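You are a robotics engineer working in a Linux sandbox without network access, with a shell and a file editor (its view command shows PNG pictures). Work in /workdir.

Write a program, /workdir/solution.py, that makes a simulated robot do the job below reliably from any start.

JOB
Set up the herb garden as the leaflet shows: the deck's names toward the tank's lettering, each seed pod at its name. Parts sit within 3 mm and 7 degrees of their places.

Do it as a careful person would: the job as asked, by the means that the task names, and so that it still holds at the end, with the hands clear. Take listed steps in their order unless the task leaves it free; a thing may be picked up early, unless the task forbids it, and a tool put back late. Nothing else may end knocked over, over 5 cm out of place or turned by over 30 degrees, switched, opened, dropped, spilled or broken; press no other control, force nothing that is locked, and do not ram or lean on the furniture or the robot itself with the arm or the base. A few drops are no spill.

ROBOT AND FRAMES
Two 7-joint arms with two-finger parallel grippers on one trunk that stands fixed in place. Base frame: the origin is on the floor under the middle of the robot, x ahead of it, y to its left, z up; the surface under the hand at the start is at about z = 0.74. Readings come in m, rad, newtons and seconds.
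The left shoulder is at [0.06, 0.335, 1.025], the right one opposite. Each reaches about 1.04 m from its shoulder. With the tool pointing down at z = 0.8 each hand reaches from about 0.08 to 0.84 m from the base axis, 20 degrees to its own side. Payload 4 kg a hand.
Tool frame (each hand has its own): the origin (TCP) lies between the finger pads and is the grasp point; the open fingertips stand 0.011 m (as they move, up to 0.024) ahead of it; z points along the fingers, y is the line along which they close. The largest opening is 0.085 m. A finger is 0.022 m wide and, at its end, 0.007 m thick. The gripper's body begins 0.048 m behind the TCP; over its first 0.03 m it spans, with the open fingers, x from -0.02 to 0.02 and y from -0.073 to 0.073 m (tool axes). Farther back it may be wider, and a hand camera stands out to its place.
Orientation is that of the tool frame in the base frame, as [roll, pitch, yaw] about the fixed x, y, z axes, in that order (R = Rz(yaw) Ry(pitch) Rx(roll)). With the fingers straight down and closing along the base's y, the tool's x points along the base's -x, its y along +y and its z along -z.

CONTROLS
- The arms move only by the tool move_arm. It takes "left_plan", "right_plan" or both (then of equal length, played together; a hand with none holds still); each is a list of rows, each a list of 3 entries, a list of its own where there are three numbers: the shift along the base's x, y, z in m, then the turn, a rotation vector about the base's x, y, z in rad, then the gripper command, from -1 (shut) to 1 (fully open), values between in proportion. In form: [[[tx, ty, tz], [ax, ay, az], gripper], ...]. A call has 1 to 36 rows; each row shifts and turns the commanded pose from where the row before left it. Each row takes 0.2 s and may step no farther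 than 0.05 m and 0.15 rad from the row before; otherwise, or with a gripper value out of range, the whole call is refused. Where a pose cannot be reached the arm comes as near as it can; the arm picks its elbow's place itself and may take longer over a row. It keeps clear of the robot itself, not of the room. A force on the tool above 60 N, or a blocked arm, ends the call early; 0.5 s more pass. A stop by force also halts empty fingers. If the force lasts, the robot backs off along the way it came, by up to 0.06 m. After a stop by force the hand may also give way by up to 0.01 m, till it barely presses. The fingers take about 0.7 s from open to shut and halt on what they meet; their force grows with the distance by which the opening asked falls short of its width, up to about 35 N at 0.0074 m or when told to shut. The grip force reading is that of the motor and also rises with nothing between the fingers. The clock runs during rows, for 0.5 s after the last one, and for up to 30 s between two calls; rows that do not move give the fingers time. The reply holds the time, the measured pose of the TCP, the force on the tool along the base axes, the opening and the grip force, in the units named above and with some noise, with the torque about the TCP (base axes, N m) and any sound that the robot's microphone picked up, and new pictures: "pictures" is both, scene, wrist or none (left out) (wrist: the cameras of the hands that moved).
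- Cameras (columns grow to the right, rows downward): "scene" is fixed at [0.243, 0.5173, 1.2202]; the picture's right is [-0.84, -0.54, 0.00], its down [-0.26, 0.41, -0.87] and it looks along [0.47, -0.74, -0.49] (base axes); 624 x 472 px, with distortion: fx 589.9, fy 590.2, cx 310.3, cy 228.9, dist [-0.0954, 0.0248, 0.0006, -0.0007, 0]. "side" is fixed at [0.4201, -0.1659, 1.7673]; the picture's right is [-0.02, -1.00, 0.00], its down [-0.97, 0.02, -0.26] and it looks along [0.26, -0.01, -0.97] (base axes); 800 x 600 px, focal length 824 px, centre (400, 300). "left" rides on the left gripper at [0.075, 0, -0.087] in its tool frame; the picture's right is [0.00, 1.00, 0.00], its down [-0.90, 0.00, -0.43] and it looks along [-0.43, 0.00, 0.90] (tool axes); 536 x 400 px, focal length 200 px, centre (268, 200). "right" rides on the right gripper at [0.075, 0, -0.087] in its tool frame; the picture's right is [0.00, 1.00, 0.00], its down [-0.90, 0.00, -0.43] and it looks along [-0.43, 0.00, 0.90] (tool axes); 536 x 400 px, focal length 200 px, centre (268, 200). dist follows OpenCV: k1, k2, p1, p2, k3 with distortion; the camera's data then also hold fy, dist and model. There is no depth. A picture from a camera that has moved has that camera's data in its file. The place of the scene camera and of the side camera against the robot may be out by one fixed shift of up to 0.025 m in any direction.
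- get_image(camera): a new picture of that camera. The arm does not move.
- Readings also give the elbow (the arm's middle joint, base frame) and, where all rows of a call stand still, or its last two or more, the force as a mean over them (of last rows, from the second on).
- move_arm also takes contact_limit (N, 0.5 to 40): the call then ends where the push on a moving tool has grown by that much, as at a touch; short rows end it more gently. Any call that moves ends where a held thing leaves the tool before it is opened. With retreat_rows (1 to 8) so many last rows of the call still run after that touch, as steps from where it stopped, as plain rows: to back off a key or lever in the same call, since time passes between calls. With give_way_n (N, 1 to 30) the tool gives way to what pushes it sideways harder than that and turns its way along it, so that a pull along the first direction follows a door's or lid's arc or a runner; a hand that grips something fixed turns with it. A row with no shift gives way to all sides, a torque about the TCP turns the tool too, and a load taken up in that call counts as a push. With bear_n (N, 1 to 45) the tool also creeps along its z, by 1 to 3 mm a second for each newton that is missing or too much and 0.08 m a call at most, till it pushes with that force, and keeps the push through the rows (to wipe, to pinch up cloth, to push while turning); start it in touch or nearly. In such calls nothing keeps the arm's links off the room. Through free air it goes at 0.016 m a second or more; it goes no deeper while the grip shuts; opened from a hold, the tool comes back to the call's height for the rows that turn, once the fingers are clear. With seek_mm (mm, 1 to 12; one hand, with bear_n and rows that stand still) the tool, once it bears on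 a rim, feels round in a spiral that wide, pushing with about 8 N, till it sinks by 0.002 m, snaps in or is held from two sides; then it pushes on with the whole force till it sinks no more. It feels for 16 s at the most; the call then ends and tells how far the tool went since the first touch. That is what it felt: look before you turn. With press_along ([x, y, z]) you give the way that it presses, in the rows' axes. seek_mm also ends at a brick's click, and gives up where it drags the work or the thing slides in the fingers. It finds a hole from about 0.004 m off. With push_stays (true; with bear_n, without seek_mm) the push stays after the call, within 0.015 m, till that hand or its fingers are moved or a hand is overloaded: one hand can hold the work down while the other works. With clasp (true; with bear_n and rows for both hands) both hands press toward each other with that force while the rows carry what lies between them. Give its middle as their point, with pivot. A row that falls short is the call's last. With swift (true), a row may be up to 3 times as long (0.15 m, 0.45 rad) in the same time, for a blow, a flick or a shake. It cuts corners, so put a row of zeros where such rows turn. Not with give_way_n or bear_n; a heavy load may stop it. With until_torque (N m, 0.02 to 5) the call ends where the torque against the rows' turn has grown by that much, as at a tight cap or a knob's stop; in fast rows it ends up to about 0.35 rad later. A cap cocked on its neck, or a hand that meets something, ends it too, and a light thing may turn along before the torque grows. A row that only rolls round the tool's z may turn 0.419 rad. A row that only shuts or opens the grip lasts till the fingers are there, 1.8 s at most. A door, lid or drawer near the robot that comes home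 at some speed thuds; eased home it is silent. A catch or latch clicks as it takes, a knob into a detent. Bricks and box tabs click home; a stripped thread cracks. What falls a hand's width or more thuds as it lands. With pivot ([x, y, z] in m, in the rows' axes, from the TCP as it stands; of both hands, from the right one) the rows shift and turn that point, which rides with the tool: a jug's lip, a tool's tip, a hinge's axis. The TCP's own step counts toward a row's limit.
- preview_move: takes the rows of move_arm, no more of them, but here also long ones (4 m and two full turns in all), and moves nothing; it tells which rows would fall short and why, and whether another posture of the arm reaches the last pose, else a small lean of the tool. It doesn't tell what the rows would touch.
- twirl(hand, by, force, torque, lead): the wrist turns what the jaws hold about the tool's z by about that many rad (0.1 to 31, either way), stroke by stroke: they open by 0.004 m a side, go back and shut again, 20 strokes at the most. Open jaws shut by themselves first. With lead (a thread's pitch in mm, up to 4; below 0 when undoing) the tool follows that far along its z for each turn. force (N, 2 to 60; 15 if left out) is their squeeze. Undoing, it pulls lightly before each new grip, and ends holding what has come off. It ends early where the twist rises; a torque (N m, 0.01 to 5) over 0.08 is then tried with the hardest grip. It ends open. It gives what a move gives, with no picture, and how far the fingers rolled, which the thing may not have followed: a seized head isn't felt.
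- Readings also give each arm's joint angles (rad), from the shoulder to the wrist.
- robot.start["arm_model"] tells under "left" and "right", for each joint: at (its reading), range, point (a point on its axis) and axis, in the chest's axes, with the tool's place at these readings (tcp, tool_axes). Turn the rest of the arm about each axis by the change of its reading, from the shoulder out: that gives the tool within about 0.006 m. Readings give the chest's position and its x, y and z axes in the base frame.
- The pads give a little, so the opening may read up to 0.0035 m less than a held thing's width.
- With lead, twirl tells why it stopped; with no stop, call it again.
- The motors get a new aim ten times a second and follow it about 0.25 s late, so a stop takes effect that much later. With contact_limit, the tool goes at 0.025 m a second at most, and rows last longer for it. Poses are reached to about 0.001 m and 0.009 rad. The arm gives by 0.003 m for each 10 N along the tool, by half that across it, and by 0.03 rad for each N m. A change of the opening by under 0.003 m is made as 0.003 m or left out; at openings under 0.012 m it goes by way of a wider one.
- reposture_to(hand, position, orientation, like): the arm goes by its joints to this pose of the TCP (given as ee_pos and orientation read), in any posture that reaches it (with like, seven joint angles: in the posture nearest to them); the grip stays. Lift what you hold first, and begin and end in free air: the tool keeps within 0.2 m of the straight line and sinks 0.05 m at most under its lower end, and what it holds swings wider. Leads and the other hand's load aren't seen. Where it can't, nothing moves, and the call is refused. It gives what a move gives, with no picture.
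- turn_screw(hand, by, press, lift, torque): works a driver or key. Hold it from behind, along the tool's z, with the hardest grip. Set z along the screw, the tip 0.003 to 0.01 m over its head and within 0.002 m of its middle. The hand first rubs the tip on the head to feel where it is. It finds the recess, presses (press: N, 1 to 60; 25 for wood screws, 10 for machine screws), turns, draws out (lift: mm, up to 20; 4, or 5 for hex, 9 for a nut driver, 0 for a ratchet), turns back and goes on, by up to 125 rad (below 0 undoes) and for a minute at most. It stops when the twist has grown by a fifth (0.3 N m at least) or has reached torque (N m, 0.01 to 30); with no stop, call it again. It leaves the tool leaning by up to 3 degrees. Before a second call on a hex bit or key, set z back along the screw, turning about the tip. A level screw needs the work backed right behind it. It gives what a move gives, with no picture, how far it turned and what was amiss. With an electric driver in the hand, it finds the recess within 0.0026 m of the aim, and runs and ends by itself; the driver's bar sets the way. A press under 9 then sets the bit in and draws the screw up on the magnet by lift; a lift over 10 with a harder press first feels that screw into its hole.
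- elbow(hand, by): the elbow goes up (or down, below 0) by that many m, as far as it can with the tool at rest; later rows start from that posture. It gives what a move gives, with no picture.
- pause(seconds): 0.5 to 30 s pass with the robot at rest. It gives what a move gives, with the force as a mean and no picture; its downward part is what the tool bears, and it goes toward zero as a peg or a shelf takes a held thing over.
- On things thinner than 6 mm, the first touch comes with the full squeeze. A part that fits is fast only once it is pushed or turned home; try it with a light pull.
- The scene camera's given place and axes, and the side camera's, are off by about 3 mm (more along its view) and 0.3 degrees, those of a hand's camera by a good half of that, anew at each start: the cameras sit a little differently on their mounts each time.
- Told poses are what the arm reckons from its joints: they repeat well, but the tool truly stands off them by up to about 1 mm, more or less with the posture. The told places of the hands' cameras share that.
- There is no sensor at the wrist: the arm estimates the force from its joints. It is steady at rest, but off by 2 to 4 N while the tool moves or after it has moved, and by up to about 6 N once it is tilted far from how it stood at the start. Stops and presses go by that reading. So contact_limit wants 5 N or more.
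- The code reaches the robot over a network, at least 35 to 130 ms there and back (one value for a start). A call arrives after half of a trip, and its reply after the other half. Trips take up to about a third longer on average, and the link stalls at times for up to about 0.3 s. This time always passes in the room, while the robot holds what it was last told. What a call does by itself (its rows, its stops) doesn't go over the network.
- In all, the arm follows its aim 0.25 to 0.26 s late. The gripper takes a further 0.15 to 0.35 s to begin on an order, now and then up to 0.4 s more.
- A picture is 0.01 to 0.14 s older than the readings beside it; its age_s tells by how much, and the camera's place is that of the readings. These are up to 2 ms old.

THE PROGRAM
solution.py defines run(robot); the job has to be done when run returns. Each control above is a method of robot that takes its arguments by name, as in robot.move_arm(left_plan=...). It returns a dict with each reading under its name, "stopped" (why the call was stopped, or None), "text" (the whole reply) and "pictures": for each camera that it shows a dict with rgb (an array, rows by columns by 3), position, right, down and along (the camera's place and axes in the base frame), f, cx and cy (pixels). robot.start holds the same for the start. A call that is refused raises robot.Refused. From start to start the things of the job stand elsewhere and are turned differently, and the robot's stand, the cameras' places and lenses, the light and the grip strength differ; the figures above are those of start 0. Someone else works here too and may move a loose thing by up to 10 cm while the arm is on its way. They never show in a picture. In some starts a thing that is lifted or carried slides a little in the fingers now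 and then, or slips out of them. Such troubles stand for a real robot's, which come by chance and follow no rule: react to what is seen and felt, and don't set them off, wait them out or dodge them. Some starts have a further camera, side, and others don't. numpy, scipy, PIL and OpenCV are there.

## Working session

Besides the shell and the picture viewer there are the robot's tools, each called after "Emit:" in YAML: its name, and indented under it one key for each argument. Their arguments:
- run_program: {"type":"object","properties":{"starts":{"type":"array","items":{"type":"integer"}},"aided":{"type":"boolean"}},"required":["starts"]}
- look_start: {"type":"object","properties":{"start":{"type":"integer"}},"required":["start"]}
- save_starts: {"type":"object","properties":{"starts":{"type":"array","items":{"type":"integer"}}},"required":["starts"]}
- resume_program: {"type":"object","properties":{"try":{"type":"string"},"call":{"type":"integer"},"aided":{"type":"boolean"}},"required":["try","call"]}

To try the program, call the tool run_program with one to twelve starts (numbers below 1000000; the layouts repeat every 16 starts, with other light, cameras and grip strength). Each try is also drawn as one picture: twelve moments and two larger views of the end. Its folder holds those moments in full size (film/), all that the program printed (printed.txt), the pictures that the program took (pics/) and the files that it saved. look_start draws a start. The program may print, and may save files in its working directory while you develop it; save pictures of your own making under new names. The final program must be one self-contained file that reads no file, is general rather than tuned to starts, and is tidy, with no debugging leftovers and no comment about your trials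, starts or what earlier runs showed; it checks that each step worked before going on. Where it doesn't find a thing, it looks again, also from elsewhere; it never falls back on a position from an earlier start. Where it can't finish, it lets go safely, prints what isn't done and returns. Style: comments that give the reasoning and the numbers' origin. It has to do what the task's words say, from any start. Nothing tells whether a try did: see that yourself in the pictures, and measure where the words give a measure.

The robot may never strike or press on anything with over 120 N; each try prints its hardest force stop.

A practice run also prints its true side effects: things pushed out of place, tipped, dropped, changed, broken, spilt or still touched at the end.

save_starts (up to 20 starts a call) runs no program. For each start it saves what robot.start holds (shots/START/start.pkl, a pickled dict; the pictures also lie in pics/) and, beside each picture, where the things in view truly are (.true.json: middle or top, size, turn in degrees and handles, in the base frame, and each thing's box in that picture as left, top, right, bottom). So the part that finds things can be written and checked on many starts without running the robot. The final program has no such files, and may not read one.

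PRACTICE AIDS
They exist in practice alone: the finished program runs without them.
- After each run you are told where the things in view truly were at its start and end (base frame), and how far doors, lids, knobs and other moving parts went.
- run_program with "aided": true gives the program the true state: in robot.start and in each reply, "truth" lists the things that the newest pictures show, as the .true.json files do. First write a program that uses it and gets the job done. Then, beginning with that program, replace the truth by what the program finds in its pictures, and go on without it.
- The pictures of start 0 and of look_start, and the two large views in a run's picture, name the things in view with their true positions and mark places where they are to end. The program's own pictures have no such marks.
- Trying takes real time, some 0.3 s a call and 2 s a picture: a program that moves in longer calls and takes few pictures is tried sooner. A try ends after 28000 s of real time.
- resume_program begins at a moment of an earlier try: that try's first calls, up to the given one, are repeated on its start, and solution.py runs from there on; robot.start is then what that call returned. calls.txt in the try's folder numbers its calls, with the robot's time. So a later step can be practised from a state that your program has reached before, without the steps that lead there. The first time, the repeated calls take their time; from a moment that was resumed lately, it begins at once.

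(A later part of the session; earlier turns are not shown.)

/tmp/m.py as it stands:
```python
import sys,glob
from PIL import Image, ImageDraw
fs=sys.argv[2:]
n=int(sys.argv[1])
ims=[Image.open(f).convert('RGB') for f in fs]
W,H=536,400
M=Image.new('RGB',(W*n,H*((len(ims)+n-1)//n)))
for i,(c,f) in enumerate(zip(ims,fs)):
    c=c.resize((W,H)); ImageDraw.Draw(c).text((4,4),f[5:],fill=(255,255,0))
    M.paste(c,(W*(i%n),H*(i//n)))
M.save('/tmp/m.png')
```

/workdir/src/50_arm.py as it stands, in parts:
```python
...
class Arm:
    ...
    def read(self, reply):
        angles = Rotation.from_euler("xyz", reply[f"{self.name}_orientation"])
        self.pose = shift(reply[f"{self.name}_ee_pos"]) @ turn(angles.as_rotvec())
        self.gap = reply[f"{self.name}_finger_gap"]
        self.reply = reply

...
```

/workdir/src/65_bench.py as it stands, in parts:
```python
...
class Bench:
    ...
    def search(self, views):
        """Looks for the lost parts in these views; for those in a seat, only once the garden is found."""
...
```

```bash
cd /workdir; for s in 522 526; do echo "=== $s"; grep -n -A200 "== post" runs/038_start$s/printed.txt | cut -c1-230 | head -70; done
```

```text
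=== 522
178:== post  left cost 4.5 az 268 lean 45 tw -57 st 0.514 -> az 175 lean -45 tw -135 st 0.671 643.1
179-  (v084) refit post m1.00 n85 [-0.2 1.3 -0. ][ 0.  0. -0.2] <[-0.2 1.8 -0. ] yaw 177.5/-2 tilt 90.0/90 z 0.74>
180-  (v085) refit post m0.92 n71 [ 0. -0.1 -0. ][ 0. -0.  0.2] <[-0.4 1.6 -0. ] yaw 177.7/-2 tilt 90.0/90 z 0.74>
181- gap 0.022 25.8
182-  (v086) held post m0.94 n52 [ 0.8 -0.1 0.5][0. 0.8 0. ] <[1. 0.4 1.7] yaw 84.7/-95 tilt 1.0/0 z 0.865> was SLIDE tool [ 1.9 -0.6  1.8] tilt 0.2/0
183- refit deck m0.86 n49 [-0.4 0.8 0. ][ 0. -0. -0.3] <[-0.1 0.3 0.5] yaw -95.4/-95 tilt 0.0/0 z 0.793>
184- refit tank m1.00 n46 [-0.  0.2 0. ][-0. -0. -0.] <[ 0.9 0.3 -0. ] yaw -95.7/-96 tilt 0.0/0 z 0.74>
185-  (v087) held post m0.91 n52 [0.8 0.1 0.8][-0.  0.7 0. ] <[1. 0.1 1.1] yaw 84.6/-96 tilt 0.4/0 z 0.805> was <[0. 0.2 2.2] yaw 84.6/-96 tilt 0.3/0 z 0.805>
186- refit deck m0.79 n21 [-0.1 0. -0. ][-0.  0.  0.1] <[-0.2 0.5 0.5] yaw -95.3/-95 tilt 0.0/0 z 0.793>
187- refit tank m0.97 n21 [-0.1 0.2 -0. ][0. 0. 0.] <[ 0.7 0.5 -0. ] yaw -95.5/-96 tilt 0.0/0 z 0.74>
188- down 0 short 0 [-0.2 -0.6 1.9][ 0. -0.4 0.2] <[-0.3 0.2 0.1] yaw 84.5/-95 tilt 0.2/0 z 0.765>
189-  (v088) refit post m0.88 n79 [-0.3 -0. -0. ][-0. -0. 0.] <[ 0.3 0.1 -0. ] yaw 84.5/-95 tilt 0.0/0 z 0.765>
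190-  (v089)  (v090)  (v091) refit deck m0.95 n240 [ 1. -1.8 -0. ][-0. -0.  0.2] <[ 0.7 -1.2 0.5] yaw -95.1/-95 tilt 0.0/0 z 0.793>
191-  home 0.82 free 0.84 True True
192- search post m0.82 n57 seated <[ 1.6 -0.7 -0. ] yaw -95.3/-95 tilt 0.7/0 z 0.765>
193-== hood  right cost 1.7 az 283 lean 18 tw -66 st 0.597 -> az 355 lean 18 tw -34 st 0.670 702.6
194-  (v092) refit hood m0.95 n289 [-1.8 0.6 0. ][-0.  0. -0.3] [641.5 -624.6 740.0 | -0.0 -0.0 -167.1]
195-  (v093) refit hood m0.82 n193 [ 0.2 -0.1 0. ][0. 0. 0.] [641.7 -624.7 740.0 | -0.0 -0.0 -167.1]
196- gap 0.0317 26.4
197-  (v094) held hood m0.60 n132 [ 0.1 0. -0.4][ 0.1 -0.1 -0.2] [770.5 -159.1 952.1 | 0.1 -1.0 -95.3] was [770.5 -159.1 951.7 | 0.2 -1.0 -95.5]
198- refit deck m0.85 n93 [-0.3 -0.5 -0. ][0. 0. 0.1] <[ 0.4 -1.7 0.5] yaw -95.0/-95 tilt 0.0/0 z 0.793>
199-  (v095) held hood m0.62 n134 [ 0.3 -0.1 -0.6][ 0.  0.9 -0. ] [768.4 -161.1 932.5 | 1.0 -0.5 -94.8] was [768.2 -161.1 931.9 | 0.1 -0.5 -94.8]
200- refit deck m0.72 n91 [-0.2 0. -0. ][ 0.  0. -0.1] <[ 0.2 -1.7 0.5] yaw -95.0/-95 tilt 0.0/0 z 0.793>
201- down 0 short 0 [0.8 0. 1.1][ 0.3 -0.3 -0. ] [767.3 -161.6 899.9 | -0.6 -0.7 -95.5]
202-  (v096) refit hood m0.50 n253 [ 0.1 -0.8 -0. ][ 0. -0. 0.] [767.3 -162.3 901.0 | 0.0 -0.7 -95.2]
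203-  (v097)  (v098)  (v099) refit deck m0.84 n98 [ 0.5 0.6 -0. ][-0.  0. -0.1] <[ 0.7 -1.  0.5] yaw -95.1/-95 tilt 0.0/0 z 0.793>
204-  home 0.89 free 0.91 True True
205- search hood m0.89 n510 seated [765.7 -161.2 901.0 | 2.6 -0.2 -95.2]
206-The garden is set up.
207-
208-
209-
210-
211-
212-
213-
214-
215-
216-
217-
218-
219-
220-
221-
222-
223-
224-
225-
226-
227-
228-
229-
230-
231-
232-
233-
234-
235-
236-
237-
238-
239-
240-
241-
242-
243-
244-
245-
246-
247-
=== 526
182:== post  left cost 4.5 az 285 lean 38 tw -39 st 0.418 -> az 190 lean -52 tw -121 st 0.677 671.2
183-  (v087) refit post m0.99 n94 [-0.2 -0.7 -0. ][ 0.  0. -0.2] <[-0.5 -0.1 0. ] yaw -165.1/15 tilt 90.0/90 z 0.74>
184-  (v088) refit post m0.94 n73 [ 0.1 1.5 -0. ][ 0. -0.  0.1] <[-0.6 1.3 0. ] yaw -165.0/15 tilt 90.0/90 z 0.74>
185- gap 0.0218 22.6
186-  (v089) held post m0.93 n54 [ 0.7 -0.1 0.6][ 0.  0.6 -0. ] <[0.7 0.9 0.4] yaw 100.3/-80 tilt 0.9/1 z 0.865> was <[-0.3 0.8 1.4] yaw 100.4/-80 tilt 0.5/1 z 0.865>
187- refit deck m0.86 n45 [-0.9 2.8 -0. ][ 0.  0. -0.4] <[-0.5 0.7 0.5] yaw -80.3/-80 tilt 0.0/0 z 0.793>
188- refit tank m0.99 n46 [ 0.2 -0.1 -0. ][-0.  0.  0.2] <[-0.9 1.1 -0. ] yaw -80.1/-80 tilt 0.0/0 z 0.74>
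189-  (v090) held post m0.95 n55 [ 0.9 -0.2 1.1][ 0.1 0.4 -0.1] <[ 0.5 1. -0.4] yaw 100.2/-80 tilt 0.6/1 z 0.806> was <[-0.3 0.9 1.1] yaw 100.2/-80 tilt 0.3/1 z 0.806>
190- refit deck m0.89 n18 [-0. -0. -0.][ 0.  0. -0.4] <[-0.3 0.6 0.5] yaw -80.4/-80 tilt 0.0/0 z 0.793>
191- refit tank m0.97 n29 [-0.6 0.1 -0. ][-0.  0.  0.3] <[-1.5 1.1 -0. ] yaw -80.1/-80 tilt 0.0/0 z 0.74>
192- down 0 short 0 [ 0.6 -0.4 1.1][-0.2 -0.1 0.3] <[-1.6 0.7 -0.2] yaw 99.9/-80 tilt 0.1/0 z 0.765>
193-  (v091) refit post m0.76 n79 [ 2.1 -0.1 0. ][0. 0. 0.3] <[ 1.  0.7 -0. ] yaw 100.2/-80 tilt 0.0/0 z 0.765>
194-  (v092)  (v093)  (v094) refit deck m0.94 n230 [ 1.7 -3.  0. ][-0.  0.  0.3] <[ 0.9 -2.2 0.5] yaw -79.9/-80 tilt 0.0/0 z 0.793>
195-  home 0.86 free 0.86 True True
196- search post m0.86 n76 seated <[ 0.4 -1.6 -0. ] yaw -80.5/-80 tilt 0.2/0 z 0.765>
197-== hood  right cost 1.9 az 265 lean 18 tw -83 st 0.552 -> az 9 lean 18 tw -22 st 0.676 734.6
198-  (v095) refit hood m0.98 n285 [-0.7 0.4 0. ][ 0.  0. -0.1] [572.8 -604.4 740.0 | -0.0 -0.0 175.0]
199-  (v096) refit hood m0.96 n148 [ 0.2 -0.1 0. ][0. 0. 0.1] [573.0 -604.4 740.0 | -0.0 -0.0 175.0]
200- gap 0.0316 22.3
201-  (v097) held hood m0.11 n148 [ 5.4 -0.1 1.2][-0.  2.1 0.1] [777.5 -121.8 951.2 | 1.6 -0.2 -80.2] was [772.1 -122.8 950.6 | -0.6 -0.2 -80.1]
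202- refit deck m0.61 n89 [-0.2 -0.6 0. ][ 0. -0. -0.] <[-0.3 -2.8 -0.5] yaw -79.9/-80 tilt 0.0/0 z 0.793>
203-   ! right 757.6 TOUCH4 []
204-   ! right 759.7 TOUCH4 []
205-The hood: it met something on the way down.
206- SETBACK [772.1 -122.8 950.6 | -0.6 -0.2 -80.1]
207-   ! right 765.1 TOUCH4 []
208-   ! right 767.5 TOUCH5 []
209-   ! right 770.0 TOUCH5 []
210-  (v098)  (v099)  (v100) refit deck m0.00 n0 [0. 0. 0.][0. 0. 0.] <[-0.3 -2.8 0.5] yaw -79.9/-80 tilt 0.0/0 z 0.793>
211- search deck m0.00 n0 seated <[-0.3 -2.8 0.5] yaw -79.9/-80 tilt 0.0/0 z 0.793>
212- search hood m0.98 n517  [574.8 -632.6 740.0 | 0.0 -0.0 177.2]
213-  (v101)  (v102)  (v103) refit deck m0.96 n269 [-0. 0. -0.][-0. 0. 0.] <[ 0. -1.7 0.5] yaw -80.1/-80 tilt 0.0/0 z 0.793>
214- search deck m0.96 n269 seated <[ 0. -1.7 0.5] yaw -80.1/-80 tilt 0.0/0 z 0.793>
215- refit deck m0.96 n269 [-0. 0. -0.][-0. 0. 0.] <[ 0. -1.7 0.5] yaw -80.1/-80 tilt 0.0/0 z 0.793>
216-  home 0.84 free 0.84 True True
217- search post m0.84 n67 seated <[ 0.3 -1.3 -0. ] yaw -80.5/-80 tilt 0.4/0 z 0.765>
218-== hood  right cost 3.0 az 87 lean -18 tw 102 st 0.558 -> az 190 lean -18 tw 158 st 0.675 800.9
219-  (v104) refit hood m0.97 n520 [-0.4 -0.2 0. ][-0.  0. -0.1] [574.5 -632.8 740.0 | 0.0 -0.0 177.2]
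220-  (v105) refit hood m0.87 n500 [ 0.5 -0.1 0. ][-0.  0.  0.1] [574.9 -632.9 740.0 | 0.0 -0.0 177.2]
221- gap 0.0316 23.1
222-  (v106) held hood m0.71 n469 [ 0.1 0. -0.3][-0.1 -0.2 -0.2] [770.8 -118.6 951.4 | 0.3 -0.1 -79.7] was [771.0 -118.6 951.2 | 0.1 -0.1 -79.9]
223- refit deck m1.00 n158 [ 0.1 -0.9 -0. ][-0. -0. -0.1] <[ 0.1 -2.6 0.5] yaw -80.1/-80 tilt 0.0/0 z 0.793>
224-  (v107) held hood m0.74 n469 [-0. -0. -0.1][ 0. -0.1 -0. ] [772.0 -121.6 931.4 | 0.3 -0.3 -80.6] was [772.0 -121.6 931.3 | 0.2 -0.3 -80.7]
225- refit deck m1.00 n156 [ 0.1 0.3 -0. ][-0. -0. 0.] <[ 0.1 -2.3 0.5] yaw -80.1/-80 tilt 0.0/0 z 0.793>
226- down 0 short 0 [ 0.4 -0.2 0.4][ 0. -0.3 -0.1] [772.9 -120.6 900.2 | 0.2 -0.3 -80.7]
227-  (v108) refit hood m0.51 n519 [-2.6 -0.8 -0. ][-0. -0.  0.3] [769.6 -121.6 901.0 | 0.3 -0.3 -80.2]
228-  (v109)  (v110)  (v111) refit deck m0.98 n90 [0. 0.6 0. ][-0. 0. 0.] <[ 0.2 -1.7 0.5] yaw -80.1/-80 tilt 0.0/0 z 0.793>
229-  home 0.91 free 0.92 True True
230- search hood m0.91 n513 seated [770.6 -120.6 901.0 | 2.3 -0.4 -80.1]
231-The garden is set up.
232-
233-
234-
235-
236-
237-
238-
239-
240-
241-
242-
243-
244-
245-
246-
247-
248-
249-
250-
251-
```

```bash
cd /workdir; ls runs/038_start526/ runs/038_start526/pics | tail -40 | tr '\n' ' '; grep -n "left_plan\|right_plan" runs/038_start526/calls.txt | tail -3 | cut -c1-200
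```

```text
556_right.json 556_right.png 559_right.json 559_right.png 562_right.json 562_right.png 565_right.json 565_right.png 569_right.json 569_right.png 573_right.json 573_right.png 589_right.json 589_right.png 592_right.json 592_right.png 595_right.json 595_right.png 598_right.json 598_right.png 601_right.json 601_right.png 604_right.json 604_right.png 608_right.json 608_right.png 611_right.json 611_right.png 617_right.json 617_right.png 625_right.json 625_right.png 635_right.json 635_right.png 639_right.json 639_right.png 642_right.json 642_right.png 645_right.json 645_right.png 
```

```bash
cd /workdir/runs/038_start526; ls pics/*.png | tail -26 | tr '\n' ' '; tail -130 calls.txt | cut -c1-140 | head -50
```

```text
pics/516_right.png pics/520_left.png pics/527_left.png pics/533_left.png pics/541_left.png pics/551_left.png pics/556_right.png pics/559_right.png pics/562_right.png pics/565_right.png pics/569_right.png pics/573_right.png pics/589_right.png pics/592_right.png pics/595_right.png pics/598_right.png pics/601_right.png pics/604_right.png pics/608_right.png pics/611_right.png pics/617_right.png pics/625_right.png pics/635_right.png pics/639_right.png pics/642_right.png pics/645_right.png 464 661.5 s move_arm
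465 663.9 s move_arm
466 665.5 s move_arm
467 666.6 s move_arm
468 667.4 s move_arm
469 671.2 s move_arm
470 671.3 s preview_move
471 674.0 s move_arm
472 674.8 s move_arm
473 680.4 s move_arm
474 681.2 s move_arm
475 682.0 s move_arm
476 682.8 s move_arm
477 683.5 s move_arm
478 684.4 s move_arm
479 685.1 s move_arm
480 686.0 s move_arm
481 687.1 s move_arm
482 689.7 s move_arm
483 694.3 s move_arm
484 695.1 s move_arm
485 696.0 s move_arm
486 699.0 s move_arm
487 699.8 s move_arm
488 700.6 s move_arm
489 701.4 s move_arm
490 702.1 s move_arm
491 702.9 s move_arm
492 703.7 s move_arm
493 704.9 s move_arm
494 705.7 s move_arm
495 706.5 s move_arm
496 707.3 s move_arm
497 708.0 s move_arm
498 708.8 s move_arm
499 713.6 s move_arm
500 715.6 s move_arm
501 717.6 s move_arm
502 718.4 s move_arm
503 723.5 s move_arm
504 723.5 s preview_move
505 727.1 s move_arm
506 727.9 s move_arm
507 728.0 s preview_move
508 731.0 s move_arm
509 731.8 s move_arm
510 731.9 s preview_move
511 733.9 s move_arm
512 734.6 s move_arm
513 735.4 s preview_move
```

```bash
cd /workdir/runs/038_start526; python3 /tmp/m.py 3 pics/565_right.png pics/569_right.png pics/573_right.png pics/589_right.png pics/592_right.png pics/595_right.png
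```

```text
(no output)
```

View /tmp/m.png

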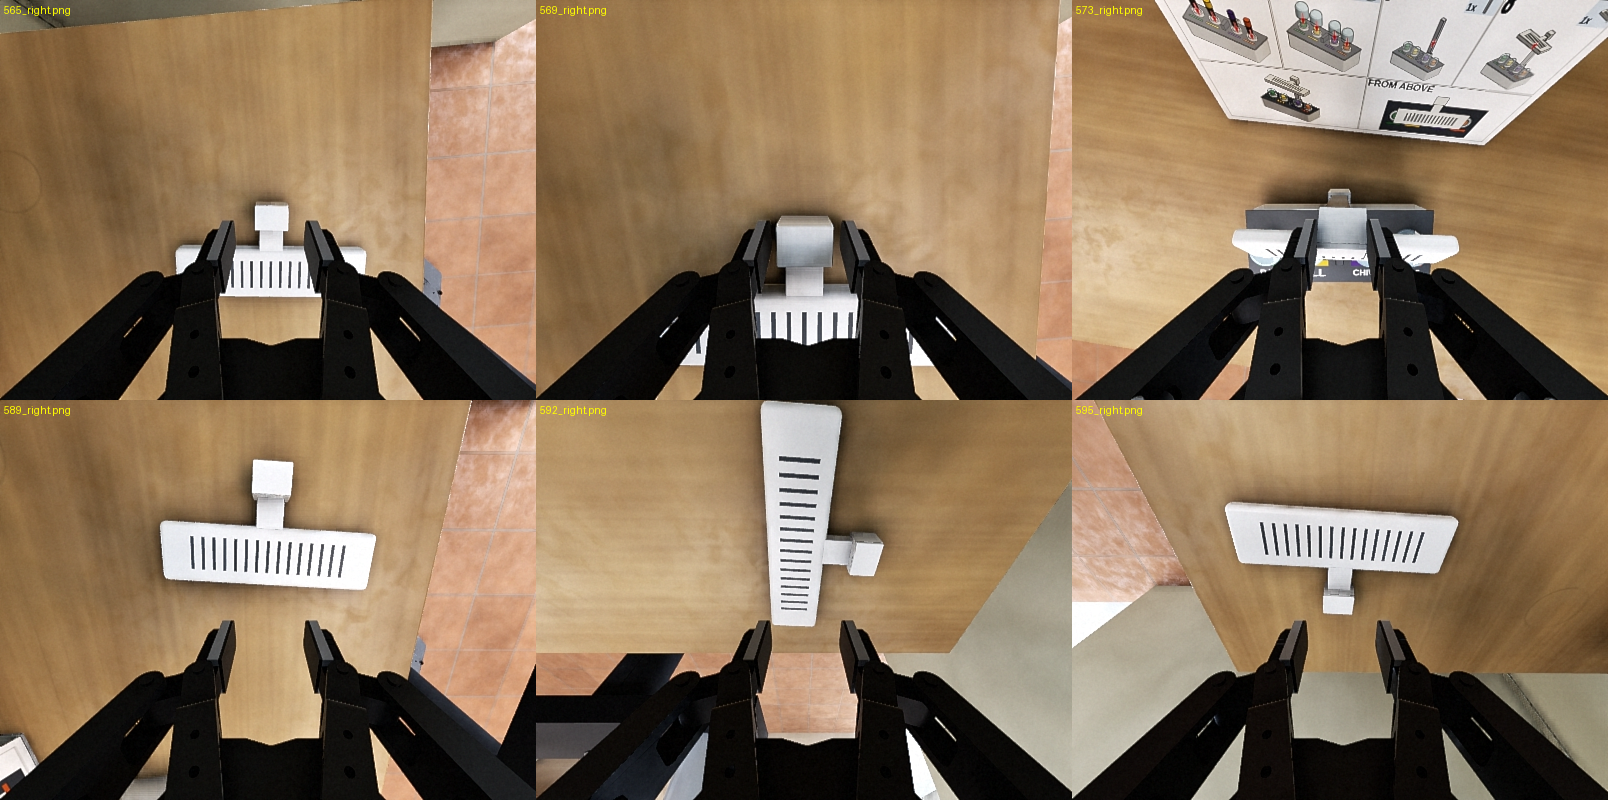

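```bash
cd /workdir; cat > /tmp/held.py <<'E'
import re,glob,collections
import numpy as np
d=collections.defaultdict(list)
for f in sorted(glob.glob('runs/0[2-9]*/printed.txt')):
    L=open(f).read().split('\n')
    for i,l in enumerate(L):
        m=re.search(r'held (\w+) m(-?[\d.]+) n(\d+)',l)
        if m:
            # outcome
            out='ok'
            for l2 in L[i+1:]:
                if l2.startswith('=='): break
                if l2.startswith('The ') and ':' in l2: out=l2[:50]; break
            d[m[1]].append((float(m[2]),int(m[3]),f.split('/')[1],out))
for k in ('pump','deck','post','hood','basket','dome','basil'):
    v=d[k]; ms=np.array([x[0] for x in v]); ns=np.array([x[1] for x in v])
    print(k,len(v),'match pct',np.percentile(ms,[0,1,5,25,50]).round(2),'n',np.percentile(ns,[0,5,50,100]))
    if k in ('pump','deck','post','hood'):
        for x in sorted(v)[:14]: print('   ',x)
E
python3 /tmp/held.py; grep -n "refuted" -B2 -A6 src/30*.py | head -60
```

```text
pump 105 match pct [0.42 0.42 0.51 0.62 0.72] n [46. 47. 48. 51.]
    (0.42, 47, '020_start112', 'ok')
    (0.42, 49, '020_start122', 'ok')
    (0.47, 47, '020_start113', 'ok')
    (0.5, 48, '034_start504', 'ok')
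    (0.51, 47, '020_start121', 'ok')
    (0.51, 48, '020_start120', 'ok')
    (0.52, 49, '020_start116', 'ok')
    (0.52, 49, '020_start122', 'ok')
    (0.53, 51, '021_start104', "The pump: it doesn't go in.")
    (0.54, 49, '020_start118', 'ok')
    (0.55, 47, '020_start112', 'ok')
    (0.55, 47, '036_start114', 'ok')
    (0.55, 50, '030_start1', 'ok')
    (0.56, 49, '036_start12', 'ok')
deck 96 match pct [0.44 0.46 0.48 0.55 0.62] n [363. 363. 369. 382.]
    (0.44, 369, '023_start207', 'ok')
    (0.46, 364, '021_start103', 'ok')
    (0.46, 372, '020_start113', 'ok')
    (0.46, 382, '023_start207', "The deck: it doesn't go in.")
    (0.47, 369, '034_start503', 'ok')
    (0.49, 366, '020_start115', 'ok')
    (0.5, 363, '020_start119', 'ok')
    (0.5, 363, '020_start119', 'ok')
    (0.5, 364, '021_start103', 'ok')
    (0.5, 366, '020_start117', 'ok')
    (0.51, 363, '021_start119', 'ok')
    (0.51, 372, '020_start113', 'ok')
    (0.52, 370, '034_start503', 'ok')
    (0.52, 376, '021_start108', 'ok')
post 92 match pct [0.   0.   0.64 0.85 0.9 ] n [ 5.   31.25 66.5  80.  ]
    (0.0, 5, '020_start120', "The post: it doesn't go in.")
    (0.0, 5, '020_start121', 'ok')
    (0.18, 5, '020_start120', 'ok')
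    (0.4, 55, '021_start108', 'ok')
    (0.57, 12, '020_start122', 'ok')
    (0.69, 70, '021_start108', 'ok')
    (0.7, 48, '021_start120', 'ok')
    (0.71, 70, '036_start12', 'ok')
    (0.74, 47, '021_start104', 'ok')
    (0.74, 70, '021_start104', 'ok')
    (0.75, 71, '021_start104', 'ok')
    (0.77, 50, '036_start207', 'ok')
    (0.77, 51, '036_start514', 'ok')
    (0.78, 73, '034_start504', 'ok')
hood 93 match pct [0.11 0.56 0.68 0.74 0.78] n [ 67.  68.  98. 482.]
    (0.11, 148, '038_start526', 'The hood: it met something on the way down.')
    (0.6, 132, '038_start522', 'ok')
    (0.62, 134, '038_start522', 'ok')
    (0.64, 108, '020_start123', 'ok')
    (0.67, 117, '020_start122', 'ok')
    (0.68, 77, '020_start117', 'ok')
    (0.68, 89, '020_start114', 'ok')
    (0.69, 109, '020_start123', 'ok')
    (0.7, 108, '020_start123', 'ok')
    (0.71, 76, '020_start117', 'ok')
    (0.71, 89, '034_start504', 'ok')
    (0.71, 135, '036_start7', 'ok')
    (0.71, 469, '038_start526', 'ok')
    (0.72, 78, '034_start500', 'ok')
basket 344 match pct [0.   0.42 0.7  0.8  0.84] n [ 4. 58. 60. 61.]
dome 344 match pct [0.19 0.32 0.56 0.73 0.84] n [18. 22. 22. 70.]
basil 88 match pct [0.58 0.6  0.65 0.82 0.88] n [53. 54. 55. 66.]
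225-
226-    @property
227:    def refuted(self):
228-        return bool(self.count > 24 and self.match < CHANCE)
229-
230-
231-NOTHING = Fit(np.eye(4), 0, 0)
232-
233-
```

```bash
cd /workdir; grep -n "CHANCE\|^FOUND\|^CERTAIN" src/*.py; sed -n 205,330p src/30*.py; cat dev/ed.py
```

```text
src/30_vision.py:102:CHANCE, FOUND, CERTAIN = 0.35, 0.5, 0.8
src/30_vision.py:228:        return bool(self.count > 24 and self.match < CHANCE)
src/65_bench.py:198:        if found.score > CHANCE:
                               rows.T @ (weights * offsets) - stiffness @ moved)
    agreement = ramp(strengths, 0.05, 0.4) * ramp(np.abs(offsets - rows @ step), 1.6, 0.8)
    return step, float(say @ agreement / (say.sum() + 1e-9))


def nudged(pose, step, pivot):
    """The pose after a shift and a turn about the pivot (six numbers)."""
    return shift(pivot + step[:3]) @ turn(step[3:]) @ shift(-pivot) @ pose


@dataclass
class Fit:
    pose: np.ndarray
    match: float        # the share of the expected edge points that were found in place
    count: float        # how many edge points were expected in a view

    @property
    def score(self):
        """The match, but a few points prove nothing; the smallest mark has 36."""
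        return self.match * ramp(self.count, 8, 24)

    @property
    def refuted(self):
        return bool(self.count > 24 and self.match < CHANCE)


NOTHING = Fit(np.eye(4), 0, 0)


def fit(shape, pose, views, slack, others=(), reaches=(6, 4, 3, 2, 2), axes=np.eye(3), hinge=None):
    """Moves a pose till the shape's edges lie on those in the pictures.

    slack tells how far the pose may be off: three shifts and three turns, along the given axes and
    about the hinge, a point on the shape. reaches are the search widths of the rounds, in pixels.
    """
    frame = np.kron(np.eye(2), axes)
    stiffness = frame @ np.diag(1 / np.square(slack)) @ frame.T
    moved = np.zeros(6)
    for reach in reaches:
        pivot = apply(pose, shape.solids[0].centre if hinge is None else hinge)
        table = np.vstack([edge_equations(shape, pose, view, others, reach, pivot) for view in views])
        step, match = solve(table, stiffness, moved, reach)
        moved += step
        pose = nudged(pose, step, pivot)
    return Fit(pose, match, len(table) / len(views))


def standing(distance, angle):
    """The slack of a thing that stands on a level surface of known height."""
    return np.array([distance, distance, 0.01 * MM, 0.01 * DEG, 0.01 * DEG, angle])


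def afloat(distance, angle):
    """The slack of a thing that may be off in every way."""
    return np.repeat([distance, angle], 3)


def fit_mount(part, views, others):
    """Finds how a hand camera truly sits, from pictures of one standing part from several sides.

    By the job's figures it is off by some 2 mm and 0.2 degrees, which alone is more than the seats' play.
    """
    stiffness = np.diag(1 / np.square([*standing(10 * MM, 3 * DEG), *[2 * MM] * 3, *[0.3 * DEG] * 3]))
    pose, mount, moved = part.pose, np.eye(4), np.zeros(12)
    for reach in (8, 6, 4, 3, 2, 2):
        tables = []
        for view in views:
            view.remount(mount)
            table = edge_equations(part.shape, pose, view, others, reach, pose[:3, 3])
            # Moving the camera one way does what moving the part the other way would.
            pull, torque = table[:, :3], table[:, 3:6] + np.cross(pose[:3, 3] - view.eye, table[:, :3])
            tables.append(np.hstack([table[:, :6], -pull @ view.axes.T, -torque @ view.axes.T, table[:, 6:]]))
        step, match = solve(np.vstack(tables), stiffness, moved, reach)
        moved += step
        pose, mount = nudged(pose, step[:6], pose[:3, 3]), mount @ shift(step[6:9]) @ turn(step[9:])
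    return mount, Fit(pose, match, np.mean([len(table) for table in tables]))
def sub(f,a,b,n=1):
    f='/workdir/'+f; s=open(f).read(); assert s.count(a)>=1,(f,a); assert n!=1 or s.count(a)==1,(f,a,s.count(a)); open(f,'w').write(s.replace(a,b))
def between(f,a,b,new):
    f='/workdir/'+f; s=open(f).read(); i=s.index(a); j=s.index(b,i) if b else len(s); open(f,'w').write(s[:i]+new+s[j:])
G,K,V,S,A,P,B,J=('src/'+n+'.py' for n in '10_geometry 20_parts 30_vision 40_search 50_arm 60_plan 65_bench 70_job'.split())
H='dev/hooks.py'
```

```bash
cd /workdir; cat src/65_bench.py
```

```text
# ---------------------------------------------------------------- what stands where

@dataclass(eq=False)
class Seat:
    """A place in the finished garden."""
    kind: str
    under: "Seat" = None
    offset: tuple = (0, 0, 0)       # mm, on the part in the seat under it
    part: Part = None
    felt_home: bool = False         # the part was felt to go all the way in
    failures: list = field(default_factory=list)    # the plans that have gone wrong
    dead_ends: int = 0              # how often there was no plan at all

    @property
    def pose(self):
        return self.under.part.pose @ shift(np.array(self.offset) * MM)

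    @property
    def trim(self):
        """A level shift for the way down. A basket may sit 1.5 mm off its hole's middle; what goes in
        or over it has about as much play, and makes up half of that, so that the misses don't add up."""
        return (self.under.pose - self.under.part.pose)[:2, 3] / 2 if self.under.kind == "basket" else np.zeros(2)

    def holds(self, pose):
        """Whether a part at this pose is home: as near as the job asks, give or take what can't be seen.

        The post's place is hard to see, and it can't be far off without falling; so too the hood on it.
        """
        home = nearest_like(self.kind, self.pose, pose)
        hinge = SHAPES[self.kind].corners.mean(0) * Z
        off = apply(pose, hinge) - apply(home, hinge)
        aside = (7 if self.kind in TALL else 3.5) * MM
        return np.linalg.norm(off[:2]) < aside and abs(off[2]) < 3 * MM and angle_between(home, pose) < 7 * DEG


def leaflet_order(herbs):
    """The seats in the order of the leaflet's steps; herbs are the names on the deck, left to right.

    The deck's seat isn't turned against the tank, which puts its names toward the tank's lettering.
    The heights follow from the shapes: the deck's lip sinks 7 mm into the 60 mm tank, a basket hangs
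    by its flange, a dome goes over that down to the deck, the post sinks 35 mm and the hood 24 mm.
    """
    tank = Seat("tank")
    deck, post = Seat("deck", tank, (0, 0, 53)), Seat("post", tank, (*SOCKET, 25))
    baskets = [Seat("basket", deck, (*hole, PLATE - 28)) for hole in HOLES]
    pods = [Seat(herb, basket, (0, 0, 4)) for herb, basket in zip(herbs, baskets)]
    domes = [Seat("dome", basket, (0, 0, 28)) for basket in baskets]
    return [tank, Seat("pump", tank, (0, 0, 4)), deck, *baskets, *pods, *domes, post, Seat("hood", post, (0, 0, 136))]


def read_herbs(deck, views):
    """The herbs in the order of the coloured bars that go with the names on the deck."""
    bars = apply(deck.pose, np.array([[(x + along, y, PLATE) for along in (-15, 0, 15)] for x, y in BARS]) * MM)
    votes = [sum(view.sample(view.paint(colour) * view.free, view.project(bars)).sum(1) for view in views)
             for colour in HERBS.values()]
    _, order = linear_sum_assignment(np.transpose(votes), maximize=True)
    return [list(HERBS)[index] for index in order]


class Bench:
    """Keeps track of the parts. A lost one keeps its last pose, and its seat till it is found elsewhere."""

    def __init__(self):
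        self.parts, self.seats = [], []
        self.lost = [Part(kind, shift(FIELD.mean((0, 1)) + TABLE_Z * Z)) for kind in KIT for _ in range(KIT[kind])]

    def but(self, part):
        """The other parts, as far as their places are known."""
        return [other for other in self.parts + list(filter(self.seat_of, self.lost)) if other is not part]

    @property
    def obstacles(self):
        """What to keep clear of; a lost part may still be where it was."""
        return self.parts + self.lost

    def seat_of(self, part):
        return next((seat for seat in self.seats if seat.part is part), None)

    def loose(self, kind):
        return [part for part in self.parts if part.kind == kind and not self.seat_of(part)]

    def riders(self, part):
        """All that sits in or on a part."""
        above = [seat.part for seat in self.seats if seat.part and seat.under and seat.under.part is part]
        return above + [rider for other in above for rider in self.riders(other)]

    @property
    def landmark(self):
        """The part that tells best where the garden is: the deck once it is on, else the tank."""
        seated = {seat.kind: seat.part for seat in self.seats if seat.part}
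        return seated.get("deck", seated.get("tank"))

    def shift_part(self, part, pose):
        """Gives a part a new pose, and with it all that rides on it; the landmark takes the whole garden along."""
        change = pose @ inverse(part.pose)
        moved = self.seats[0].part if part is self.landmark else part
        for other in [moved, *self.riders(moved)]:
            other.pose = change @ other.pose

    def doubt(self, part):
        if part in self.parts:
            self.parts.remove(part)
            self.lost.append(part)

    def accept(self, part):
        self.lost.remove(part)
        self.parts.append(part)

    def unseat(self, part):
        """Frees the part's seat; all that sat on it has to be looked for."""
        for other in [part, *self.riders(part)] if self.seat_of(part) else []:
            self.seat_of(other).part = None
            if other is not part:
                self.doubt(other)

    def refit(self, part, views, play):
        """Fits a part that stands about where it is believed to; play is in m.

        It may also be turned by as much as that makes 60 mm out. A wide search may catch on a
        neighbouring edge, so it has to fit clearly better than a narrow one.
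        """
        found, wide = (fit(part.shape, part.pose, views, standing(play, play / 0.06), self.but(part), reaches)
                       for reaches in (NARROW, WIDE))
        if play > 4 * MM and wide.score > found.score + 0.15:
            found = wide
        note(" refit", part.kind, f"m{found.match:.2f} n{found.count:.0f}", dpose(part.pose, found.pose), vs(Part(part.kind, found.pose)))  #dev
        if found.score > FOUND:
            self.shift_part(part, found.pose)
        return found

    def review(self, views):
        """Doubts each part that these views ought to show and don't.

        Someone may have moved a loose part or the garden, and a falling part may have knocked off a dome.
        """
        missing = []
        for part in self.parts:
            shown = [view for view in best_views(part, views) if worth(view, part) > 2.5]      # half as good as can be
            movable = part is self.landmark or part.kind == "dome" or not self.seat_of(part)
            if shown and movable and part.kind != "leaflet":
                found = fit(part.shape, part.pose, shown, standing(2 * MM, 2 * DEG), self.but(part), NARROW)
                missing += [part] * found.refuted
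                if found.refuted: note(" DOUBT", part.kind, f"m{found.match:.2f} n{found.count:.0f}", vs(part))  #dev
        for part in missing:
            self.doubt(part)
        return missing

    def search(self, views):
        """Looks for the lost parts in these views; for those in a seat, only once the garden is found."""
        for part in sorted(self.lost, key=lambda part: list(SHAPES).index(part.kind)):
            if part is self.landmark and (self.riders(part) or not self.tank_stands_under(part, views)):
                found = self.whole_garden(views)
            elif part is self.landmark or not (self.seat_of(part) and self.landmark in self.lost):
                found = self.locate(part, views)
            else:
                continue
            note(" search", part.kind, f"m{found.match:.2f} n{found.count:.0f}", "seated" * bool(self.seat_of(part)), vs(Part(part.kind, found.pose)))  #dev
            if found.score > FOUND:
                self.accept(part)

    def update(self, views):
        if views:
            self.review(views)
            self.search(views)

    def locate(self, part, views):
        """Finds one part: home in its seat, stuck on the way in, or somewhere else.

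        A free fit always does a little better than one that is held to the seat, so it has to do
        clearly better; the more so if the hand felt the part go home.
        """
        seat, found = self.seat_of(part), NOTHING
        if seat:
            if part is not self.landmark:
                self.refit(self.landmark, best_views(self.landmark, views), 2 * MM)
            home, found = self.in_seat(seat, views), self.near_seat(seat, views)
            note("  home", f"{home.score:.2f} free {found.score:.2f}", seat.holds(found.pose), seat.felt_home)  #dev
            lead = np.inf if seat.holds(found.pose) else 0.2 if seat.felt_home else 0.05
            if home.score > max(FOUND, found.score - lead) and seat.holds(home.pose):
                part.pose = home.pose
                return home
        if found.score < CERTAIN:
            found = max(found, self.anywhere(part, views), key=lambda found: found.score)
        if found.score < (CERTAIN if seat and seat.felt_home else FOUND):
            return NOTHING
        if not (seat and seat.holds(found.pose)):
            self.unseat(part)
        part.pose = found.pose
        return found

    def whole_garden(self, views):
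        """Finds the garden, which moves as one, by its landmark."""
        part = self.landmark
        loose = [other for other in self.parts if not self.seat_of(other)]
        found = find(part.kind, part.bottom, views, loose)
        if found.score > CHANCE:
            self.shift_part(part, found.pose)
        return self.refit(part, best_views(part, views), 2 * MM)

    def tank_stands_under(self, part, views):
        """Whether the tank is still where it was, so that only the deck on it can have moved."""
        tank = self.seats[0].part
        return part is not tank and fit(tank.shape, tank.pose, views, standing(2 * MM, 2 * DEG),
                                        self.but(tank) + [part]).score > 0.4

    def in_seat(self, seat, views):
        """The fit of a part that is home. Only the post and the hood on it have play enough to lean."""
        leaning = [0.3 * MM, 0.3 * MM, 0.01 * MM, 1 * DEG, 1 * DEG, 1 * DEG]
        slack = leaning if seat.kind in TALL else standing(2 * MM, 2 * DEG)
        home = Part(seat.kind, seat.pose)
        return fit(home.shape, home.pose, best_views(home, views), slack, self.but(seat.part), hinge=20 * MM * Z)

    def near_seat(self, seat, views):
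        """The best fit of a part that is in its seat, or has stuck on the way in."""
        heights = range(0, HANDLING[seat.kind].depth + 7, 7)        # a fit reaches half of such a step
        guesses = [Part(seat.kind, lifted(seat.pose, height * MM)) for height in heights]
        return max((fit(guess.shape, guess.pose, best_views(guess, views), afloat(4 * MM, 4 * DEG), self.but(seat.part),
                        (7, 5, 4, 3, 2, 2)) for guess in guesses), key=lambda found: found.score)

    def anywhere(self, part, views):
        """The best fit of a part that lies on the table, in the tank or on the deck."""
        others, best = self.but(part), NOTHING
        floors = [seat.part.pose[2, 3] + {"tank": 4, "deck": PLATE}[seat.kind] * MM
                  for seat in self.seats if seat.part in others and seat.kind in ("tank", "deck")]
        for level in [TABLE_Z, *floors]:
            found = find(part.kind, level, views, others)
            borne = abs(ground_under(Part(part.kind, found.pose), others) - level) < 2 * MM
            if borne and found.score > best.score + 0.1:
                best = found
            if best.score > CERTAIN:
                return best
        if best.score < FOUND + 0.15:
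            leaning = find_leaning(part.kind, views, others)
            if leaning.score > max(best.score, FOUND) + 0.15:       # a fit so free finds more by chance
                return leaning
        return best
```

```bash
cd /workdir/runs; ls 037_start526/pics/*.png | tail -32 | xargs -n1 basename | tr '\n' ' '; echo; ls 038_start526/pics/*_left.png | tail -7| xargs -n1 basename | tr '\n' ' '; cat 037_start526/printed.txt | head
```

```text
452_right.png 458_right.png 467_right.png 477_right.png 480_right.png 484_right.png 489_right.png 497_right.png 507_right.png 511_left.png 515_left.png 520_left.png 528_left.png 607_left.png 610_left.png 613_left.png 616_left.png 619_left.png 625_left.png 631_left.png 641_left.png 645_right.png 648_right.png 651_right.png 654_right.png 660_right.png 664_right.png 672_right.png 682_right.png 685_right.png 688_right.png 691_right.png 
159_left.png 167_left.png 520_left.png 527_left.png 533_left.png 541_left.png 551_left.png The post: it doesn't go in.
The garden is set up.
```

```bash
cd /workdir/runs; python3 /tmp/m.py 3 037_start526/pics/515_left.png 037_start526/pics/520_left.png 037_start526/pics/528_left.png 038_start526/pics/527_left.png 038_start526/pics/533_left.png 038_start526/pics/541_left.png
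```

```text
(no output)
```

View /tmp/m.png

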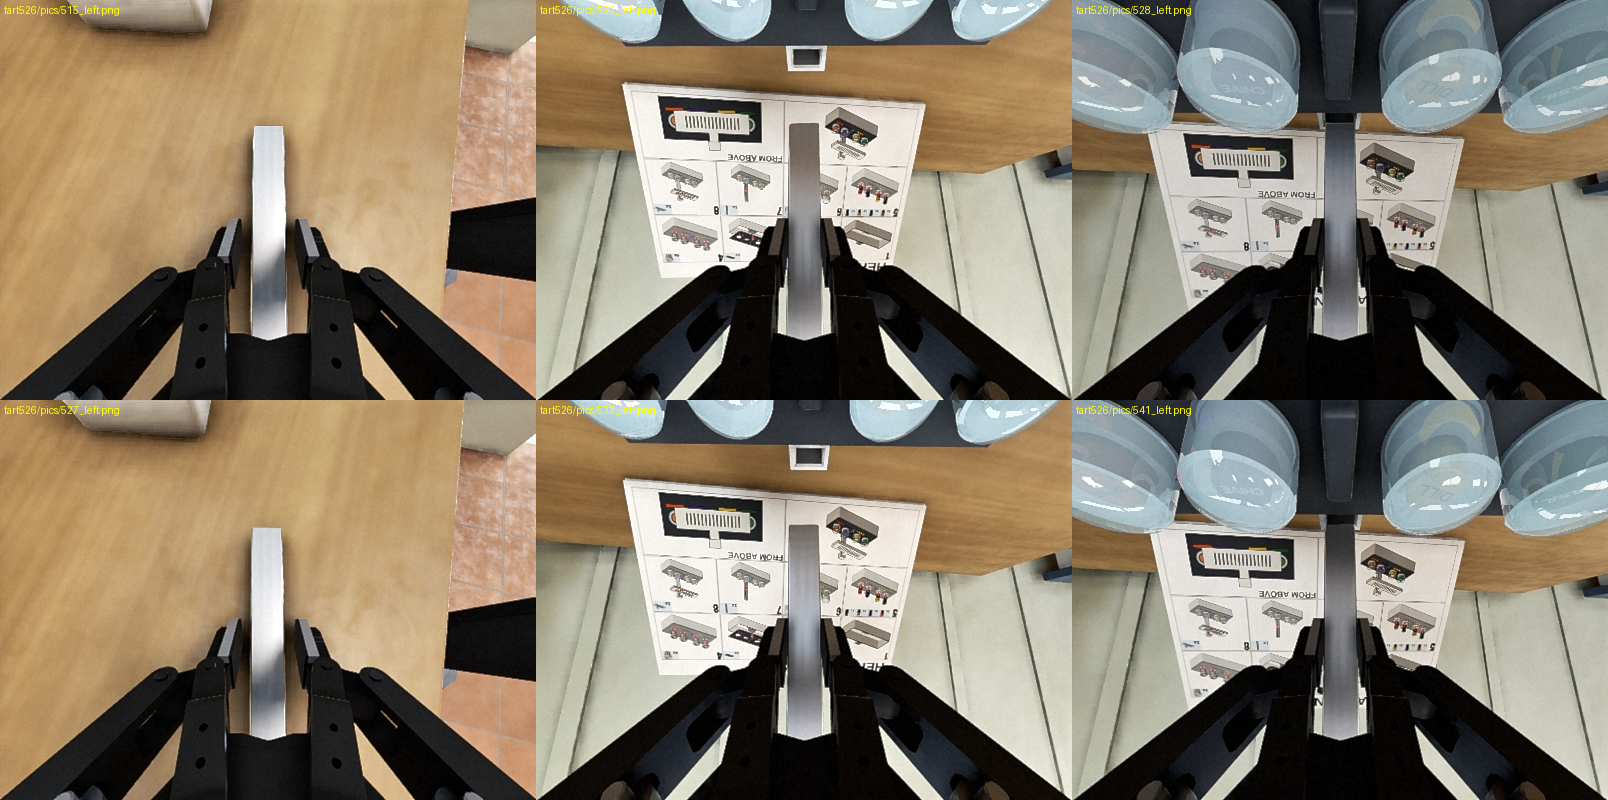

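```bash
cd /workdir/runs/037_start526; cat pics/528_left.json | head -c 700; echo; sed -n 455,510p calls.txt | tr '\n' ';'; head -5 calls.txt; cat ../../dev/hooks.py | head -60
```

```text
{"position": [0.6379, -0.1422, 0.8913], "right": [-0.1773, 0.9841, 0.0039], "down": [0.214, 0.0347, 0.9763], "along": [0.9606, 0.174, -0.2167], "f": 200.2, "cx": 268.0, "cy": 200.0, "age_s": 0.043}
455 634.6 s move_arm;456 635.4 s move_arm;457 637.8 s move_arm;458 639.2 s move_arm;459 640.5 s move_arm;460 641.3 s move_arm;461 645.0 s move_arm;462 645.1 s preview_move;463 648.0 s move_arm;464 648.8 s move_arm;465 654.3 s move_arm;466 655.1 s move_arm;467 655.9 s move_arm;468 656.7 s move_arm;469 657.9 s move_arm;470 660.5 s move_arm;471 664.9 s move_arm;472 665.6 s move_arm;473 666.6 s move_arm;474 669.6 s move_arm;475 670.4 s move_arm;476 671.1 s move_arm;477 671.9 s move_arm;478 672.7 s move_arm;479 673.5 s move_arm;480 674.3 s move_arm;481 675.4 s move_arm;482 676.2 s move_arm;483 677.0 s move_arm;484 677.8 s move_arm;485 678.6 s move_arm;486 679.4 s move_arm;487 681.2 s move_arm;488 682.2 s move_arm;489 684.1 s move_arm;490 685.1 s move_arm;491 685.9 s move_arm;492 686.7 s move_arm;493 687.5 s move_arm;494 688.2 s move_arm;495 689.0 s move_arm;496 690.9 s move_arm;497 691.9 s move_arm;498 692.7 s move_arm;499 693.5 s move_arm;500 694.3 s move_arm;501 695.1 s move_arm;502 695.9 s move_arm;503 698.0 s move_arm;504 699.0 s move_arm;505 699.8 s move_arm;506 701.9 s move_arm;507 703.0 s move_arm;508 703.8 s move_arm;509 704.5 s move_arm;510 705.3 s move_arm;1 7.6 s reposture_to
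2 14.9 s reposture_to
3 15.0 s preview_move
4 17.3 s move_arm
5 18.1 s move_arm


# ======== development hooks (not part of the final program)
import pickle, time as _time
np.set_printoptions(precision=1, suppress=True, linewidth=200)
DEV = dict(n=0, truth=None)
import re
def note(*a): print(re.sub(r'stopped in row (\d+) \(\w+ hand\): the force on the tool changed by as much as was asked; the commanded pose now lies on the row.s line, as far along as the tool got',r'TOUCH\1',' '.join(map(str,a))))
def desc(T):
    e=Rotation.from_matrix(T[:3,:3]).as_euler('xyz')/DEG
    return f"[{T[0,3]*1000:.1f} {T[1,3]*1000:.1f} {T[2,3]*1000:.1f} | {e[0]:.1f} {e[1]:.1f} {e[2]:.1f}]"
def dpose(a,b,short=False):
    return f"{(b[:3,3]-a[:3,3])*1000}{rotation_between(a,b)/DEG}".replace('  ',' ')
def tdesc(arm,T): return f"az {azimuth_of(T)/DEG%360:.0f} lean {np.arcsin(T[2,0])/DEG:.0f} tw {arm.twist(T)/DEG:.0f} st {arm.stretch(T):.3f}"
def sounds(arm): return [l for l in arm.reply['text'].split('\n') if 'sound' in l]
def tkind(t):
    n=t['name'].split(); return n[0] if n[1]=='pod' else 'hood' if n[1]=='lamp' else n[1]
def vs(part,tool=None):
    T=[t for t in DEV['truth'] or [] if tkind(t)==part.kind]
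    if not T: return desc(part.pose)
    c=part.shape.corners; mid=apply(part.pose,(c.min(0)+c.max(0))/2)
    t=min(T,key=lambda t:np.linalg.norm(mid-t['centre']))
    tilt=np.degrees(np.arccos(np.clip(part.pose[2,2],-1,1))); e=mid-t['centre']
    if tool is not None and (np.linalg.norm(e)>2.6*MM or abs(t['tilt']-tilt)>2.5 and abs(180-t['tilt']-tilt)>2.5):
        return f"SLIDE tool {-tool[:3,:3].T@e*1000} tilt {tilt:.1f}/{t['tilt']}"
    return f"<{e*1000} yaw {heading(part.pose[:3,0])/DEG:.1f}/{t['yaw']:.0f} tilt {tilt:.1f}/{t['tilt']} z {t['foot_top_z'][0]}>".replace('  ',' ')
_read=Arm.read
def _read2(self,reply):
    _read(self,reply)
    DEV['time']=reply['time_s']
    if reply.get('truth'): DEV['truth']=reply['truth']
    if reply.get('stopped') or 'short' in reply['text'] or sounds(self): note('   !',self.name,reply['time_s'],reply.get('stopped'),[l for l in reply['text'].split('\n') if 'short' in l or 'sound' in l])
Arm.read=_read2
_look=Arm.look
def _look2(self):
    v=_look(self); v.n=DEV['n']; pic=self.reply['pictures'][self.name]; job=DEV.get('job')
    d=dict(pic); d['rgb']=cv2.imencode('.png',pic['rgb'])[1]
    d.update(tool=self.pose,gap=self.gap,hand=self.name,truth=self.reply.get('truth'),tag='',mount=self.mount,gains=self.gains,held=self.held_gap,time=self.reply['time_s'],
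             parts=[(p.kind,p.pose) for p in job.bench.parts],lost=[(p.kind,p.pose) for p in job.bench.lost],seats=[(s.kind,s.part.pose if s.part else None) for s in job.bench.seats])
    pickle.dump(d,open(f"v{DEV['n']:03d}.pkl",'wb')); print(f"  (v{DEV['n']:03d})",end=''); DEV['n']+=1
    return v
Arm.look=_look2
_init=Job.__init__
def _init2(self,robot): _init(self,robot); DEV['job']=self
Job.__init__=_init2
_run=run
def run(robot):
    try: _run(robot)
    finally: print('\n'*2400)
```

```bash
cd /workdir; cat > solution.py <<'E'
import numpy as np
def show(r):
    print('t',r['time_s'],'pos',r['left_ee_pos'],'ori',r['left_orientation'],'F',r['left_wrist_force'],'T',r['left_ft_torque'],r.get('stopped'))
    for t in r.get('truth') or []:
        if any(k in t['name'] for k in('post','tank','deck')): print('   ',{k:t[k] for k in('name','centre','yaw','tilt','foot_top_z')})
def run(robot):
    show(robot.start)
    z=[[0,0,0],[0,0,0],-1]
    show(robot.move_arm(left_plan=[z],pictures='both'))
    show(robot.move_arm(left_plan=[[[0,0,-0.002],[0,0,0],-1]]*20,contact_limit=8,pictures='both'))
    for t in robot.start.get('truth') or []: print(t['name'],t['centre'])
    print('\n'*600)
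E
```

```text
(no output)
```

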